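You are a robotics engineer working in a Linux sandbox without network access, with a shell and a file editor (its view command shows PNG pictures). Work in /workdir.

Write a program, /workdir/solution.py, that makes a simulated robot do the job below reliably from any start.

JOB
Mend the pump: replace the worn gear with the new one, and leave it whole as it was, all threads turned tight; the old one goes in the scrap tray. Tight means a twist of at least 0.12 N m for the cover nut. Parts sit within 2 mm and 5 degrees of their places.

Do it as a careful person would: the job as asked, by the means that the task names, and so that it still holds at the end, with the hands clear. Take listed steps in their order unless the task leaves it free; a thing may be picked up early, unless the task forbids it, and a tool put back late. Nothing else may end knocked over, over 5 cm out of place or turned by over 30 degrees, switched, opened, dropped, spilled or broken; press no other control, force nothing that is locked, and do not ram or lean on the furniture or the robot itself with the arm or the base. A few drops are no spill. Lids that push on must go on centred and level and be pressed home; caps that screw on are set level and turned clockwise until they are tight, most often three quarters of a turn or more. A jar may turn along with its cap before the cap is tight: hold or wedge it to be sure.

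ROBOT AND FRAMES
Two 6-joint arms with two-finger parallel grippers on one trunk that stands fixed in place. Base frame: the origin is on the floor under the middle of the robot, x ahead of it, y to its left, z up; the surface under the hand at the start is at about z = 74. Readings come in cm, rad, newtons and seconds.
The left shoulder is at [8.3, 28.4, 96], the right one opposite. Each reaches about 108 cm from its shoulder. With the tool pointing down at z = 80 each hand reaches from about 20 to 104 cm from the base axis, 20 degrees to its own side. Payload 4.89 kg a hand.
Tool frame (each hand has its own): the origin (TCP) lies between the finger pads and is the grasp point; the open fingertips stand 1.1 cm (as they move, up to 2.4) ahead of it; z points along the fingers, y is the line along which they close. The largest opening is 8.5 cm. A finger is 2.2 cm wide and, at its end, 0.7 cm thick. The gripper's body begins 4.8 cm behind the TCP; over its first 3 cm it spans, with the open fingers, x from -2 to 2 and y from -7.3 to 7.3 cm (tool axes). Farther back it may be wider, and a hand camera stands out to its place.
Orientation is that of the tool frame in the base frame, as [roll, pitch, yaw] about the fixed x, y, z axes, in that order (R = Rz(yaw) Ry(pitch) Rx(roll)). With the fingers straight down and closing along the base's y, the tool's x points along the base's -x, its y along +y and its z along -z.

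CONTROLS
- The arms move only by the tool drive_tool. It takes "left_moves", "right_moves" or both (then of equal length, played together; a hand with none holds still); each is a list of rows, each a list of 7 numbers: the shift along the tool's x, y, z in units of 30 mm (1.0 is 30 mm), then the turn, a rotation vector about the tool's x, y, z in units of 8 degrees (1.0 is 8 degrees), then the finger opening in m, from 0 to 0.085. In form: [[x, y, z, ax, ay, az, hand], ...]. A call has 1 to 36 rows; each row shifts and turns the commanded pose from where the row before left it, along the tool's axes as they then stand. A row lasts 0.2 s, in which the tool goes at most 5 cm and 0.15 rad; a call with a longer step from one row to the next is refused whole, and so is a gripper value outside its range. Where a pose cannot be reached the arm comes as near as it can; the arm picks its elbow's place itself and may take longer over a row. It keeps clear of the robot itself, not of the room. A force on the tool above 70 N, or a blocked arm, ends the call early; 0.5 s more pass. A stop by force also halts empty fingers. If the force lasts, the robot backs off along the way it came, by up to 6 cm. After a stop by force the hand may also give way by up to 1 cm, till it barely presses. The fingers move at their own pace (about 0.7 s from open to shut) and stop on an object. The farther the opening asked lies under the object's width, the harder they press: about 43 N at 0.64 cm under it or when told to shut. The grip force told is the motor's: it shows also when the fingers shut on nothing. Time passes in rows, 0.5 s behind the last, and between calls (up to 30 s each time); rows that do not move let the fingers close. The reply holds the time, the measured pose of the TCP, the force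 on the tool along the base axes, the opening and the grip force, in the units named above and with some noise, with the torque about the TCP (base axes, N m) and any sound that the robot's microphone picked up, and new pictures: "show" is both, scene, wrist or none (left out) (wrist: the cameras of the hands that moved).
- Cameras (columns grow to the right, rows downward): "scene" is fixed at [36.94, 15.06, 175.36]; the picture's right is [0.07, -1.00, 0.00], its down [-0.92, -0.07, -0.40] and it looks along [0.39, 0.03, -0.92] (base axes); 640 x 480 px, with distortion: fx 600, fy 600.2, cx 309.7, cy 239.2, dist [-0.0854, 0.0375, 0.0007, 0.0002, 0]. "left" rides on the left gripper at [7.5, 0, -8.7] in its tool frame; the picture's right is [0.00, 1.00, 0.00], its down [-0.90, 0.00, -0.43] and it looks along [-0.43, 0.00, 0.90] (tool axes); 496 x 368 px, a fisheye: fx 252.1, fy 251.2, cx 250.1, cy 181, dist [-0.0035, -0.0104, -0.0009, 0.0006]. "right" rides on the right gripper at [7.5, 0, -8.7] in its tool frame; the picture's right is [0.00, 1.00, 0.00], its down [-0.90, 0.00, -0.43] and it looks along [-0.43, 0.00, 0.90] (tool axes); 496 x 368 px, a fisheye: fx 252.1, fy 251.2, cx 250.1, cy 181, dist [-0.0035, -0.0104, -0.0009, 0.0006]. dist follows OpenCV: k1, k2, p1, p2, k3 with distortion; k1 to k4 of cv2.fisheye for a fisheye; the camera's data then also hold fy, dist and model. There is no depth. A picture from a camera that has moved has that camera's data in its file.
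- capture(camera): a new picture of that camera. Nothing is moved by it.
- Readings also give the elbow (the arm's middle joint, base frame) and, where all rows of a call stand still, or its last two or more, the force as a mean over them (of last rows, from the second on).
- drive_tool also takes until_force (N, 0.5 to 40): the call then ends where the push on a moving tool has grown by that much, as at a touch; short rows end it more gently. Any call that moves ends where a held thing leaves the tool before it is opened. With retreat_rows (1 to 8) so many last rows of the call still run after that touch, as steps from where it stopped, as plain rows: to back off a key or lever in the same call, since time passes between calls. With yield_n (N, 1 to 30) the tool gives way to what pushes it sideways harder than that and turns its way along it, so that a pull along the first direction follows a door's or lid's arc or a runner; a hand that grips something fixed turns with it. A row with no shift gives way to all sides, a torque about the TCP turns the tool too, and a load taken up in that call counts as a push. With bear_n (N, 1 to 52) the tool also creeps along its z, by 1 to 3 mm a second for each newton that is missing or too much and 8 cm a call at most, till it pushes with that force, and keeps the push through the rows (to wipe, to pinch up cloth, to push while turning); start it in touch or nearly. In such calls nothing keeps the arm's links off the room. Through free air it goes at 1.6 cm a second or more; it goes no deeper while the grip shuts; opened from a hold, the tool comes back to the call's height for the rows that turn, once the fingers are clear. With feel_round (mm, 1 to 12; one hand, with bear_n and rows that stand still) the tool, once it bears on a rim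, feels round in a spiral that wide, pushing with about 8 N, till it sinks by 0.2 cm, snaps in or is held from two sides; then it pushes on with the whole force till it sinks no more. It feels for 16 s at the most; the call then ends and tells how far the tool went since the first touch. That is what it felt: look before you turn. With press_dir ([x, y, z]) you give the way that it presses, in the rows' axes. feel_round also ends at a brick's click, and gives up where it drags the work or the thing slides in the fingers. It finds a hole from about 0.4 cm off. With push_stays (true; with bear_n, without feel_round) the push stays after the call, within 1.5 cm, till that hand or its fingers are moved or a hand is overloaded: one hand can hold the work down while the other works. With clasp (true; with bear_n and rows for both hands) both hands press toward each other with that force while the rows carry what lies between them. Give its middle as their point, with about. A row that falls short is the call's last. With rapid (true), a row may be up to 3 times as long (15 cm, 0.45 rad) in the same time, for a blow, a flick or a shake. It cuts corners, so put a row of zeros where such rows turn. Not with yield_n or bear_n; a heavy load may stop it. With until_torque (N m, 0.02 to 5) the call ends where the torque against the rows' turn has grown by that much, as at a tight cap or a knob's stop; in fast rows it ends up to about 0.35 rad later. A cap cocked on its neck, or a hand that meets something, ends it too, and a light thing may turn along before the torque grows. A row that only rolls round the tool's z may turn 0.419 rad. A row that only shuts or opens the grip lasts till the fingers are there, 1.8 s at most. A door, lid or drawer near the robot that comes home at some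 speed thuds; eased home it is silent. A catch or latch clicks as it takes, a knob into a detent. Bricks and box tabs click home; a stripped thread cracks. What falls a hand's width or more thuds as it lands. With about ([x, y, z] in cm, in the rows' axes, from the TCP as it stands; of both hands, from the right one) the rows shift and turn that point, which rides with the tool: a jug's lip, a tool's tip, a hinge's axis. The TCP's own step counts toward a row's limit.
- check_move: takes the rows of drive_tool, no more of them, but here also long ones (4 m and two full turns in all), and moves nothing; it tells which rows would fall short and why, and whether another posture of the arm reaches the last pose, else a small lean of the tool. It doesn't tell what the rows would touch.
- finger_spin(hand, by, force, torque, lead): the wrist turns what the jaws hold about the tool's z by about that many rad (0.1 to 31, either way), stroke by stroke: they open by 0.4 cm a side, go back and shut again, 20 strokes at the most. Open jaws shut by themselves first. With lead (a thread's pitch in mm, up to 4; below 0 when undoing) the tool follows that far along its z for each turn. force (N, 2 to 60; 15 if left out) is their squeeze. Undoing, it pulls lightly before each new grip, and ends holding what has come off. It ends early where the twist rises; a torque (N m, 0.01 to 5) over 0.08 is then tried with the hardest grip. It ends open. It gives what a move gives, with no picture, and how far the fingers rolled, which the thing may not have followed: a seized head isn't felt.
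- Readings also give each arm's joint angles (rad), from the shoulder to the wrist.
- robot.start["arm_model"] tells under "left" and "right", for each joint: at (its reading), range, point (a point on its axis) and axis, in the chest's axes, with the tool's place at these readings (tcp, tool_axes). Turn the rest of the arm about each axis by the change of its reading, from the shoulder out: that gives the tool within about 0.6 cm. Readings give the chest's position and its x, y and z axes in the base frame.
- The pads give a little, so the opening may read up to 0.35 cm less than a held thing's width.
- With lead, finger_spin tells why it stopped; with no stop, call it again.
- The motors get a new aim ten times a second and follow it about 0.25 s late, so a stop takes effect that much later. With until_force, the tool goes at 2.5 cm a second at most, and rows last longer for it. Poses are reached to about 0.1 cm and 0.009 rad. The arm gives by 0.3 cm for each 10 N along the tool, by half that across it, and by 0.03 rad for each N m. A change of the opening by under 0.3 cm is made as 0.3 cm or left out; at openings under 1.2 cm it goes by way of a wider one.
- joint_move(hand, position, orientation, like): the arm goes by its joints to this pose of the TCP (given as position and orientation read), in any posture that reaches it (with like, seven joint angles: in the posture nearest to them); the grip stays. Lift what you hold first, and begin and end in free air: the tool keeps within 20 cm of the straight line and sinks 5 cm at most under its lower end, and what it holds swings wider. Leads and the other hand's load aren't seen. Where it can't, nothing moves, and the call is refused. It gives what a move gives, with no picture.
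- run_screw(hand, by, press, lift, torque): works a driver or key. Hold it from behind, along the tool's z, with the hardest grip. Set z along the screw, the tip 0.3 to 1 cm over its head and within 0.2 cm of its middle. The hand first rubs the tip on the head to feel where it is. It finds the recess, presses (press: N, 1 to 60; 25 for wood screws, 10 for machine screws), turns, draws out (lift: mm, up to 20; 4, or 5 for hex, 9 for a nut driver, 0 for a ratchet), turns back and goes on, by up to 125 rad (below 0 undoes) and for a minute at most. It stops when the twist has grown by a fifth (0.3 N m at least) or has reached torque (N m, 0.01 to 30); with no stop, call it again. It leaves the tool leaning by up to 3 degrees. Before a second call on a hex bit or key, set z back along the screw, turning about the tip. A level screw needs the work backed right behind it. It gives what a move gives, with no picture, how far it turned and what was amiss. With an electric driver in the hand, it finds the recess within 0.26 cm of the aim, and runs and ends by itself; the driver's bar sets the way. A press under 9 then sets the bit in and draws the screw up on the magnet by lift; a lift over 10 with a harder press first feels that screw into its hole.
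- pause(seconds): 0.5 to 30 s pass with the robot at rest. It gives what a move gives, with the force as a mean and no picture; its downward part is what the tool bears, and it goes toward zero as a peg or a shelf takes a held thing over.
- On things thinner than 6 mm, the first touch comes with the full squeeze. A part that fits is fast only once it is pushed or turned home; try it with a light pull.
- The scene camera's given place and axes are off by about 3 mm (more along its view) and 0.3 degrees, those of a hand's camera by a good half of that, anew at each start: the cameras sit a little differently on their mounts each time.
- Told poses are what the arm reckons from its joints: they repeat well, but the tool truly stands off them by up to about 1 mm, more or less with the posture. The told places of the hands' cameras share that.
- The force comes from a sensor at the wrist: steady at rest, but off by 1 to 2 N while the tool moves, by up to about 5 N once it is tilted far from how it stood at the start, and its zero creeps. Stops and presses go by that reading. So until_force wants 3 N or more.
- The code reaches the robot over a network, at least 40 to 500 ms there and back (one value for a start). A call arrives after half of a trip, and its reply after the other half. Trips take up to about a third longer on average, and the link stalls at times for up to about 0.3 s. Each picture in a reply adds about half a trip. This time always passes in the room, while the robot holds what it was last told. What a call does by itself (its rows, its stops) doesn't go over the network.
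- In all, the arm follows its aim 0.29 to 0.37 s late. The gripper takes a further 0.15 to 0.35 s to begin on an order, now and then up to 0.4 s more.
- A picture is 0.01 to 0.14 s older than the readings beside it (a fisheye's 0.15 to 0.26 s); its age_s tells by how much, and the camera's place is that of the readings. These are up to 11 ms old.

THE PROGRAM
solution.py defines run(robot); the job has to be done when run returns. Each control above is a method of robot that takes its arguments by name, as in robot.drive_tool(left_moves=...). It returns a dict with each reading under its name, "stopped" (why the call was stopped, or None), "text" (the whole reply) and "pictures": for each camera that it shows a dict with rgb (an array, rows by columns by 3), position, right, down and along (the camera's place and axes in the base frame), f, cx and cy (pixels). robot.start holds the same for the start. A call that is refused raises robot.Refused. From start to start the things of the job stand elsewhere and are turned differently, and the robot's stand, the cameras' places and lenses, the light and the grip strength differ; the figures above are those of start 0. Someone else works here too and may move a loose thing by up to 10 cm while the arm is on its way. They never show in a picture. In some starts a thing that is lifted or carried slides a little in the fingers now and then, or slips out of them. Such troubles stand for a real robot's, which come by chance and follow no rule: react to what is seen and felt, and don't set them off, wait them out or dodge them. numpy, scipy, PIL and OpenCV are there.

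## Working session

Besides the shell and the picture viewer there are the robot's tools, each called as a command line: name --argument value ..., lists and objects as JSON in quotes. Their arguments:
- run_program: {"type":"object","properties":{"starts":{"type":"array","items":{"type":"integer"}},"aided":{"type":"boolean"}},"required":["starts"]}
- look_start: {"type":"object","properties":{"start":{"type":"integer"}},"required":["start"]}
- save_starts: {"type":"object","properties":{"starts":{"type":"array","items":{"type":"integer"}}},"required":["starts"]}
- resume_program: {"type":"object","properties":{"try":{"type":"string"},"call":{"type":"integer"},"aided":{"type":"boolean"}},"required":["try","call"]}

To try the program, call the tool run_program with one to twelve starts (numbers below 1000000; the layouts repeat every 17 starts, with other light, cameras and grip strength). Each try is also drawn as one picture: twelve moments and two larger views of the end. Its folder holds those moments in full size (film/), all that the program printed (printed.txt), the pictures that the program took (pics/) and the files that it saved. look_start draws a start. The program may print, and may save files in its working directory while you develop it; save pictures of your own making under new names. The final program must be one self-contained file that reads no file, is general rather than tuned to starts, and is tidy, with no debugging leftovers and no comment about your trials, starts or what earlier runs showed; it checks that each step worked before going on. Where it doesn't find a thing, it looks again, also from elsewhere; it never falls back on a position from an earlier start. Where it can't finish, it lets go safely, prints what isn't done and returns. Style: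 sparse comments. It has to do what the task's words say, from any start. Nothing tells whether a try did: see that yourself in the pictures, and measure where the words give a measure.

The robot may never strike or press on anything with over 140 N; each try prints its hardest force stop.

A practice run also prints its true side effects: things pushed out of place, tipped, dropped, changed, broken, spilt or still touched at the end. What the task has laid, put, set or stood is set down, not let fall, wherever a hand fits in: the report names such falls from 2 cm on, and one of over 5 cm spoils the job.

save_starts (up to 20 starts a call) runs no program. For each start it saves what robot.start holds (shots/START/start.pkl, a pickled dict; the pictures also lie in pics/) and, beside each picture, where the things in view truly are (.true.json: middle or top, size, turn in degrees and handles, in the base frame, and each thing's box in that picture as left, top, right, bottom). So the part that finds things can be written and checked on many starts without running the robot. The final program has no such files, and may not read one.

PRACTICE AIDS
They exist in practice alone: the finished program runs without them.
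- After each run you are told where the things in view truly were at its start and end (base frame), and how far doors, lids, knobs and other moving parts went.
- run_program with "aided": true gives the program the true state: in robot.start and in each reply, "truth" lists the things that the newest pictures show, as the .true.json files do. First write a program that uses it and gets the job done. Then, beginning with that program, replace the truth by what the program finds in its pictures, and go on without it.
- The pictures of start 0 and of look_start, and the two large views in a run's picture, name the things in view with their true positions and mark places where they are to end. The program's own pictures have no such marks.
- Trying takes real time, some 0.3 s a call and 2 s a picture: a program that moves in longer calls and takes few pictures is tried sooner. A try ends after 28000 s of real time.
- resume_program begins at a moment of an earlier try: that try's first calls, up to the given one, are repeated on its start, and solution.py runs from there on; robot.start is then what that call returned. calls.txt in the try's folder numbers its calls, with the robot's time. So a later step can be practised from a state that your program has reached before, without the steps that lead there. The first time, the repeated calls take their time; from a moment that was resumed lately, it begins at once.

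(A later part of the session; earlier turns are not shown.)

```bash
cd /workdir && ls -la . src dev runs | head -100 && cat src/00_head.py src/20_arm.py
```

```text
.:
total 48
drwxr-xr-x  9 agent agent  4096 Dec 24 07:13 .
drwxr-xr-x 22 root  root   4096 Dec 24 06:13 ..
drwxr-xr-x  2 agent agent  4096 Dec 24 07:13 dev
drwxr-xr-x  2 agent agent  4096 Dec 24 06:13 pics
drwxr-xr-x 15 agent agent  4096 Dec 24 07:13 runs
drwxr-xr-x 19 agent agent  4096 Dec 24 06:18 shots
-rw-r--r--  1 agent agent 11906 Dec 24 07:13 solution.py
drwxr-xr-x  2 agent agent  4096 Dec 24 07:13 src
drwxr-xr-x  3 agent agent  4096 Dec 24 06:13 start0
drwxr-xr-x  2 agent agent  4096 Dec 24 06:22 v

dev:
total 28
drwxr-xr-x 2 agent agent 4096 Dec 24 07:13 .
drwxr-xr-x 9 agent agent 4096 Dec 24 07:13 ..
-rw-r--r-- 1 agent agent 2913 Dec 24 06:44 base.py
-rw-r--r-- 1 agent agent 1711 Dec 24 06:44 cam.py
-rw-r--r-- 1 agent agent 2811 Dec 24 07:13 collect.py
-rw-r--r-- 1 agent agent  819 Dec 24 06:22 mont.py
-rw-r--r-- 1 agent agent  652 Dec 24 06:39 ms.py

runs:
total 60
drwxr-xr-x 15 agent agent 4096 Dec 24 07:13 .
drwxr-xr-x  9 agent agent 4096 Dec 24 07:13 ..
drwxr-xr-x  4 agent agent 4096 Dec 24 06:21 002_start0
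drwxr-xr-x  4 agent agent 4096 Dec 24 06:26 003_start0
drwxr-xr-x  4 agent agent 4096 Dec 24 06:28 004_start0
drwxr-xr-x  4 agent agent 4096 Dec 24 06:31 005_start0
drwxr-xr-x  4 agent agent 4096 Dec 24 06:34 006_start0
drwxr-xr-x  4 agent agent 4096 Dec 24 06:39 007_start0
drwxr-xr-x  4 agent agent 4096 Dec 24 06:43 008_start0
drwxr-xr-x  4 agent agent 4096 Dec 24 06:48 009_start0
drwxr-xr-x  4 agent agent 4096 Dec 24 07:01 010_start0
drwxr-xr-x  4 agent agent 4096 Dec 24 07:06 011_start0
drwxr-xr-x  4 agent agent 4096 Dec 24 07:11 012_start0
drwxr-xr-x  4 agent agent 4096 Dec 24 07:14 013_start1
drwxr-xr-x  4 agent agent 4096 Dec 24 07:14 013_start4

src:
total 20
drwxr-xr-x 2 agent agent 4096 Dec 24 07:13 .
drwxr-xr-x 9 agent agent 4096 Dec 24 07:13 ..
-rw-r--r-- 1 agent agent 1226 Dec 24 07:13 00_head.py
-rw-r--r-- 1 agent agent 7869 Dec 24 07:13 20_arm.py
"""Replace the worn gear of the oil pump. Lengths are in cm, angles in rad."""
import math

import cv2
import numpy as np
from scipy import fft, ndimage
from scipy.spatial.transform import Rotation

DEG = math.pi / 180
UP = np.array([0.0, 0.0, 1.0])


class Trouble(Exception):
    """A step that could not be done."""


def turn(vector):
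    return Rotation.from_rotvec(vector).as_matrix()


def turn_between(a, b):
    return Rotation.from_matrix(a.T @ b).as_rotvec()


def heading(angle):
    return np.array([math.cos(angle), math.sin(angle), 0.0])


def wrap(angle, period=2 * math.pi):
    return (angle + period / 2) % period - period / 2


def pointing_down(yaw):
    """Tool axes with the fingers down and the camera looking toward yaw."""
    return turn(UP * yaw) @ np.diag([-1.0, 1.0, -1.0])


def lean_and_yaw(axes):
    across = np.cross(-UP, axes[:, 2])
    size = np.linalg.norm(across)
    lean = across / max(size, 1e-9) * math.atan2(size, -axes[2, 2])
    level = turn(-lean) @ axes
    return lean, math.atan2(-level[1, 0], -level[0, 0])


def fingertip(opening):
    """How far the fingertips stand ahead of the TCP."""
    return float(np.interp(opening, [0, 2, 4, 6, 8.5], [2.4, 2.37, 2.2, 1.85, 1.1]))


class Arm:
    ROLL_LIMIT = 166 * DEG

    def __init__(self, robot, name):
        self.robot, self.name = robot, name
        self.mount = np.zeros(6)
        self.read(robot.start)
        self.aim, self.aim_axes = self.place.copy(), self.axes.copy()
        self.opening = min(self.width, 8.5)
        model = robot.start["arm_model"][name]
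        point = np.array(model["point"]) + robot.start["chest position"]
        side, last = np.array(model["axis"][1]), np.array(model["axis"][6])
        wrist = point[6] + last * ((point[5] - point[6]) @ last)
        links = np.diff([point[1], point[3], point[4], wrist], axis=0)
        upper, fore, self.wrist_length = np.linalg.norm(np.cross(links, side), axis=1)
        self.base, self.span = point[0], upper + fore
        self.offset = (wrist - self.base) @ side
        self.hand_length = np.linalg.norm(wrist - model["tcp"] - robot.start["chest position"])

    def read(self, reply):
        get = lambda key: reply[f"{self.name}_{key}"]
        self.place = np.array(get("position"), float)
        self.axes = Rotation.from_euler("xyz", get("orientation")).as_matrix()
        self.force = np.array(reply.get(f"{self.name}_mean force", get("contact_force")), float)
        self.twist = get("wrist_torque")[2]
        self.width = get("width")

    def posture(self, place, axes):
        """First wrist joint (outward from the shoulder, above it), and the last joint's roll."""
        wrist = place - self.hand_length * axes[:, 2] - self.base
        far = max(math.hypot(wrist[0], wrist[1]), abs(self.offset))
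        bearing = math.atan2(wrist[1], wrist[0]) - math.asin(self.offset / far)
        link = np.cross(axes[:, 2], heading(bearing + math.pi / 2))
        link /= np.linalg.norm(link)
        joint = wrist - self.wrist_length * link
        roll = math.atan2(link @ axes[:, 1], -link @ axes[:, 0])
        return joint @ heading(bearing), joint[2], roll

    def slack(self, place, axes=None):
        """How much of the arm's reach is left over at this pose."""
        out, up, _ = self.posture(place, pointing_down(0) if axes is None else axes)
        return self.span - math.hypot(out, up)

    def roll(self, place, axes):
        return self.posture(place, axes)[2]

    def reaches(self, place, axes, spare=0.4):
        out, up, roll = self.posture(place, axes)
        return out > 18 and math.hypot(out, up) < self.span - spare and abs(roll) < self.ROLL_LIMIT

    def ceiling(self, place, axes):
        out, up, _ = self.posture(place, axes)
        return place[2] - up + math.sqrt(max((self.span - 0.3) ** 2 - out ** 2, 0))

    def ahead(self, place):
        """The yaw at which the last joint is in the middle of its range."""
        return self.roll(place, pointing_down(0))

    def follow(self, poses, free=True, **options):
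        """Drive through (place, axes, opening), one row each. Returns why it stopped, or None."""
        for first in range(0, len(poses), 36):
            batch = poses[first:first + 36]
            track = [(self.aim, self.aim_axes)] + [pose[:2] for pose in batch]
            rows = [[*(a.T @ (q - p) / 3), *(turn_between(a, b) / (8 * DEG)), opening / 100]
                    for (p, a), (q, b, opening) in zip(track, batch)]
            reply = self.robot.drive_tool(**{f"{self.name}_moves": np.round(rows, 7).tolist()}, **options)
            self.read(reply)
            self.opening = batch[-1][2]
            self.aim, self.aim_axes = track[-1]
            miss, skew = self.place - self.aim, turn_between(self.aim_axes, self.axes)
            if reply["stopped"] or (free and (np.linalg.norm(miss) > 0.3 or np.linalg.norm(skew) > 0.03)):
                self.aim, self.aim_axes = self.place.copy(), self.axes.copy()
            elif free:
                self.aim, self.aim_axes = self.aim + miss / 2, self.aim_axes @ turn(skew / 2)
            if reply["stopped"]:
                return reply["stopped"]
        return None

    def line(self, place, axes=None, opening=None, step=4.0, start=None):
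        p, a = (self.aim, self.aim_axes) if start is None else start[:2]
        spin = np.zeros(3) if axes is None else turn_between(a, axes)
        count = max(1, math.ceil(np.linalg.norm(place - p) / step), math.ceil(np.linalg.norm(spin) / 0.14))
        opening = self.opening if opening is None else opening
        return [(p + (place - p) * k / count, a @ turn(spin * k / count), opening) for k in range(1, count + 1)]

    def rolling(self, angle, opening=None, step=0.41, start=None):
        """Poses that turn the tool about its own axis; from above, positive is clockwise."""
        p, a = (self.aim, self.aim_axes) if start is None else start[:2]
        count = math.ceil(abs(angle) / step)
        opening = self.opening if opening is None else opening
        return [(p, a @ turn(UP * angle * k / count), opening) for k in range(1, count + 1)]

    def move(self, place, axes=None, opening=None, step=4.0, **options):
        return self.follow(self.line(place, axes, opening, step), **options)

    def grip(self, opening):
        self.follow(self.line(self.aim, opening=opening), free=opening > self.opening)

    def settle(self, place, axes):
        """Come down on a pose in short steps, each of which trims the aim."""
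        for above in (0.35, 0.0):
            self.move(place + UP * above, axes)

    def touch(self, depth, force=4.0, step=0.12):
        """Go straight down until something is met. True if it was."""
        place, axes = self.aim, self.aim_axes
        stopped = self.move(place - UP * depth, step=step, free=False, until_force=force)
        if stopped and "measured" not in stopped:
            self.aim, self.aim_axes = np.append(place[:2], self.place[2]), axes
        return bool(stopped)

    def travel(self, place, axes, height, opening=None):
        """Rise to the height as far as the reach allows, cross over, and come down."""
        opening = self.opening if opening is None else opening
        (lean0, yaw0), (lean1, yaw1) = lean_and_yaw(self.aim_axes), lean_and_yaw(axes)
        start = self.aim
        rough = self.roll(start, self.aim_axes) - self.roll(place, axes) + self.ahead(place) - self.ahead(start)
        swing = rough + wrap(yaw1 - yaw0 - rough)
        count = max(1, math.ceil(np.linalg.norm((place - start)[:2]) / 3.5), math.ceil(np.linalg.norm(lean1 - lean0) / 0.09))
        gradual = np.clip(swing, -0.09 * count, 0.09 * count)
        # The rest of the swing is made at the end that is nearer to the robot.
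        near = min(start, place, key=lambda p: p[0])
        early = swing - gradual if near is start else 0.0
        height, level = max(height, place[2]), max(height, start[2])
        poses = [(start, self.aim_axes, self.opening)]

        def go(share, yaw, z, opening):
            a = turn(lean0 + (lean1 - lean0) * share) @ pointing_down(yaw)
            p = start + (place - start) * share
            p[2] = max(min(z, self.ceiling(p, a)), min(start[2], place[2]))
            poses.extend(self.line(p, a, opening, start=poses[-1]))

        if level > start[2] + 0.1:
            go(0, yaw0, level, self.opening)
            poses.append(poses[-1])
        poses.extend(self.rolling(-early, poses[-1][2], start=poses[-1]))
        for k in range(1, count + 1):
            go(k / count, yaw0 + early + gradual * k / count, level + (height - level) * k / count, opening)
        poses.extend(self.rolling(early + gradual - swing, opening, start=poses[-1]))
        if poses[-1][0][2] > place[2] + 0.1:
            poses.append(poses[-1])
            poses.extend(self.line(place, axes, opening, start=poses[-1]))
        stopped = self.follow(poses[1:])
        if stopped or np.linalg.norm(self.place - place) > 1.5:
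            raise Trouble(f"the {self.name} hand did not get to its place ({stopped or 'out of reach'})")
```

```bash
cd /workdir && cat dev/collect.py dev/cam.py dev/ms.py dev/mont.py; ls runs/013_start1
```

```text
import pickle
def truth(r, name): return [t for t in r['truth'] if t['name'] == name and 'centre' in t]
def run(robot):
    n=[0]
    def snap(cam, tag, arm=None):
        r=robot.capture(camera=cam)
        if arm: r['tool']=(arm.place.copy(),arm.axes.copy(),arm.width)
        pickle.dump(r, open(f'snap_{n[0]:03d}_{cam}_{tag}.pkl','wb')); n[0]+=1
        return r
    arms=[Arm(robot,h) for h in ('left','right')]
    c=np.array(truth(robot.start,'pump cover')[0]['centre']); c[2]=74
    a=max(arms,key=lambda a:a.slack(c+UP*10)); o=[x for x in arms if x is not a][0]
    pickle.dump(dict(robot.start),open('start.pkl','wb'))
    park=lambda o: np.array([42,38*np.sign(o.base[1]),108.])
    o.travel(park(o),pointing_down(0),108)
    def high(p,R,z):
        p=p.copy(); p[2]=z
        while a.slack(p,R)<0.6: p[:2]-=(p-a.base)[:2]/np.linalg.norm((p-a.base)[:2])
        return p
    for yaw,z in ((-90,102),(-90,88),(0,88),(90,88),(90,102)):
        R=pointing_down(yaw*DEG); a.travel(high(c,R,z),R,88); r=snap(a.name,f'pump{yaw}_{z}',a)
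        print(yaw,z,a.place,np.degrees(a.roll(a.place,a.axes)))
        if truth(r,'new gear'): g=truth(r,'new gear')[0]
    def gear_views(tag):
        nonlocal g
        for yaw in (0,70):
            p=np.array(g['centre']); R=pointing_down((yaw if a.name=='right' else -yaw)*DEG)
            a.travel(high(p-R[:,0]*2.5,R,87),R,88,8.5); r=snap(a.name,tag,a)
            if truth(r,'new gear'): g=truth(r,'new gear')[0]
            print(g)
    gear_views('gear')
    p=np.array(g['centre']); p[2]=80.9
    R=pointing_down(0)
    if g['tilt']<2 and a.slack(p)>0.6:
        a.travel(p+UP*4,R,88,3.2); snap(a.name,'pregrip',a); a.settle(p,R); snap(a.name,'around',a); a.grip(0); snap(a.name,'grip',a); print('w',a.width)
        w=c+[0,-1.8,18]
        a.travel(high(w,R,92),R,92); r=snap(a.name,'held',a); print('w',a.width,a.force,truth(r,'new gear'))
        rng=np.random.default_rng(int(abs(robot.start['left_position'][0])*100))
        spot=c+[-19,0,0]; az=rng.uniform(-2.2,2.2)
        lean=rng.choice([35,60])*DEG
        R=turn(heading(az+np.pi/2)*lean)@pointing_down(az+np.pi)
        if not a.reaches(spot+UP*6,R) or abs(az)<0.9:
            az=np.sign(a.base[1])*-1.9+rng.uniform(-.4,.4); R=turn(heading(az+np.pi/2)*-lean)@pointing_down(az)
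        else: R=turn(heading(az+np.pi/2)*-lean)@pointing_down(az)
        if R[2,0]<0: R=R@turn(UP*np.pi)
        if a.reaches(spot+UP*6,R):
            a.travel(spot+UP*8.2,R,92); r=snap(a.name,'tilted',a); print('w',a.width,a.force,truth(r,'new gear'))
            a.touch(4.5,step=0.25); a.grip(4); a.move(a.aim-R[:,2]*6); r=snap(a.name,'laid',a)
            if truth(r,'new gear'): g=truth(r,'new gear')[0]
            gear_views('lying')
    a.travel(park(a),pointing_down(0),100,8.5); snap('scene','clear')
import numpy as np, cv2, math
class View:
    def __init__(s, pic):
        s.rgb = pic['rgb']; s.o = np.array(pic['position'], float)
        A = np.array([pic['right'], pic['down'], pic['along']], float)
        u, _, vt = np.linalg.svd(A); s.A = u @ vt
        s.f = np.array([pic['f'], pic.get('fy', pic['f'])]); s.c = np.array([pic['cx'], pic['cy']])
        s.k = np.array(pic.get('dist', [0]*5), float); s.fish = pic.get('model') == 'fisheye'
    def px(s, P):
        q = (np.asarray(P, float) - s.o) @ s.A.T
        k = s.k
        if s.fish:
            r = np.maximum(np.hypot(q[..., 0], q[..., 1]), 1e-9); t = np.arctan2(r, q[..., 2]); t2 = t*t
            m = q[..., :2] * (t*(1+t2*(k[0]+t2*(k[1]+t2*(k[2]+t2*k[3]))))/r)[..., None]
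        else:
            x, y = q[..., 0]/q[..., 2], q[..., 1]/q[..., 2]; r2 = x*x+y*y
            g = 1+r2*(k[0]+r2*(k[1]+r2*k[4]))
            m = np.stack([x*g+2*k[2]*x*y+k[3]*(r2+2*x*x), y*g+k[2]*(r2+2*y*y)+2*k[3]*x*y], -1)
        return m*s.f+s.c
    def plane(s, o, ex, ey, nx, ny, res):
        gx, gy = np.meshgrid((np.arange(nx)-(nx-1)/2)*res, (np.arange(ny)-(ny-1)/2)*res)
        P = np.asarray(o, float)+gx[..., None]*np.asarray(ex, float)+gy[..., None]*np.asarray(ey, float)
        uv = s.px(P).astype(np.float32)
        return cv2.remap(s.rgb, uv[..., 0], uv[..., 1], cv2.INTER_CUBIC)
def grid(im, res, step=1.0):
    im = np.ascontiguousarray(im[..., ::-1]); H, W = im.shape[:2]
    for k in range(-20, 21):
        for j in range(-20,21):
            x, y = int(round((W-1)/2+k*step/res)), int(round((H-1)/2+j*step/res))
            cv2.drawMarker(im, (x, y), (0, 0, 255) if (k==0 or j==0) else (0, 255, 0), cv2.MARKER_CROSS, 7, 1)
    return im
import sys, pickle, glob, cv2
sys.path.insert(0,'/workdir/dev')
from mont import mont
def load(f):
    r=pickle.load(open(f,'rb')); return list(r['pictures'].values())[0], r
if __name__=='__main__':
    out,cols,scale,d=sys.argv[1],int(sys.argv[2]),float(sys.argv[3]),sys.argv[4]
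    crop=None; ids=sys.argv[5:]
    if ':' in ids[-1]: crop=[int(v) for v in ids.pop().split(':')]
    fs=[glob.glob(f'/workdir/runs/{d}*/snap_{int(i):03d}*')[0] for i in ids]
    ims=[load(f)[0]['rgb'][...,::-1] for f in fs]
    if crop: ims=[i[crop[1]:crop[3],crop[0]:crop[2]] for i in ims]
    cv2.imwrite(out,mont(ims,cols,scale,[f.split('/')[-1][5:-4] for f in fs]))
import sys, cv2, numpy as np
def mont(ims, cols, scale=1.0, labels=None):
    ims=[cv2.resize(i,None,fx=scale,fy=scale,interpolation=cv2.INTER_CUBIC if scale>=1 else cv2.INTER_AREA) for i in ims]
    H=max(i.shape[0] for i in ims); W=max(i.shape[1] for i in ims)
    rows=(len(ims)+cols-1)//cols
    out=np.zeros((H*rows,W*cols,3),np.uint8)
    for k,i in enumerate(ims):
        if i.ndim==2: i=cv2.cvtColor(i,cv2.COLOR_GRAY2BGR)
        y,x=k//cols*H,k%cols*W
        out[y:y+i.shape[0],x:x+i.shape[1]]=i
        if labels: cv2.putText(out,str(labels[k]),(x+4,y+14),0,0.45,(0,255,255),1)
    return out
if __name__=='__main__':
    out,cols,scale=sys.argv[1],int(sys.argv[2]),float(sys.argv[3])
    fs=sys.argv[4:]
    cv2.imwrite(out,mont([cv2.imread(f) for f in fs],cols,scale,[f.split('/')[-1][:-4] for f in fs]))
calls.txt
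film
film.png
pics
printed.txt
snap_000_left_pump-90_102.pkl
snap_001_left_pump-90_88.pkl
snap_002_left_pump0_88.pkl
snap_003_left_pump90_88.pkl
snap_004_left_pump90_102.pkl
snap_005_left_gear.pkl
snap_006_left_gear.pkl
snap_007_left_pregrip.pkl
snap_008_left_around.pkl
snap_009_left_grip.pkl
snap_010_left_held.pkl
snap_011_left_tilted.pkl
snap_012_left_laid.pkl
snap_013_left_lying.pkl
snap_014_left_lying.pkl
snap_015_scene_clear.pkl
solution.py
start.pkl
```

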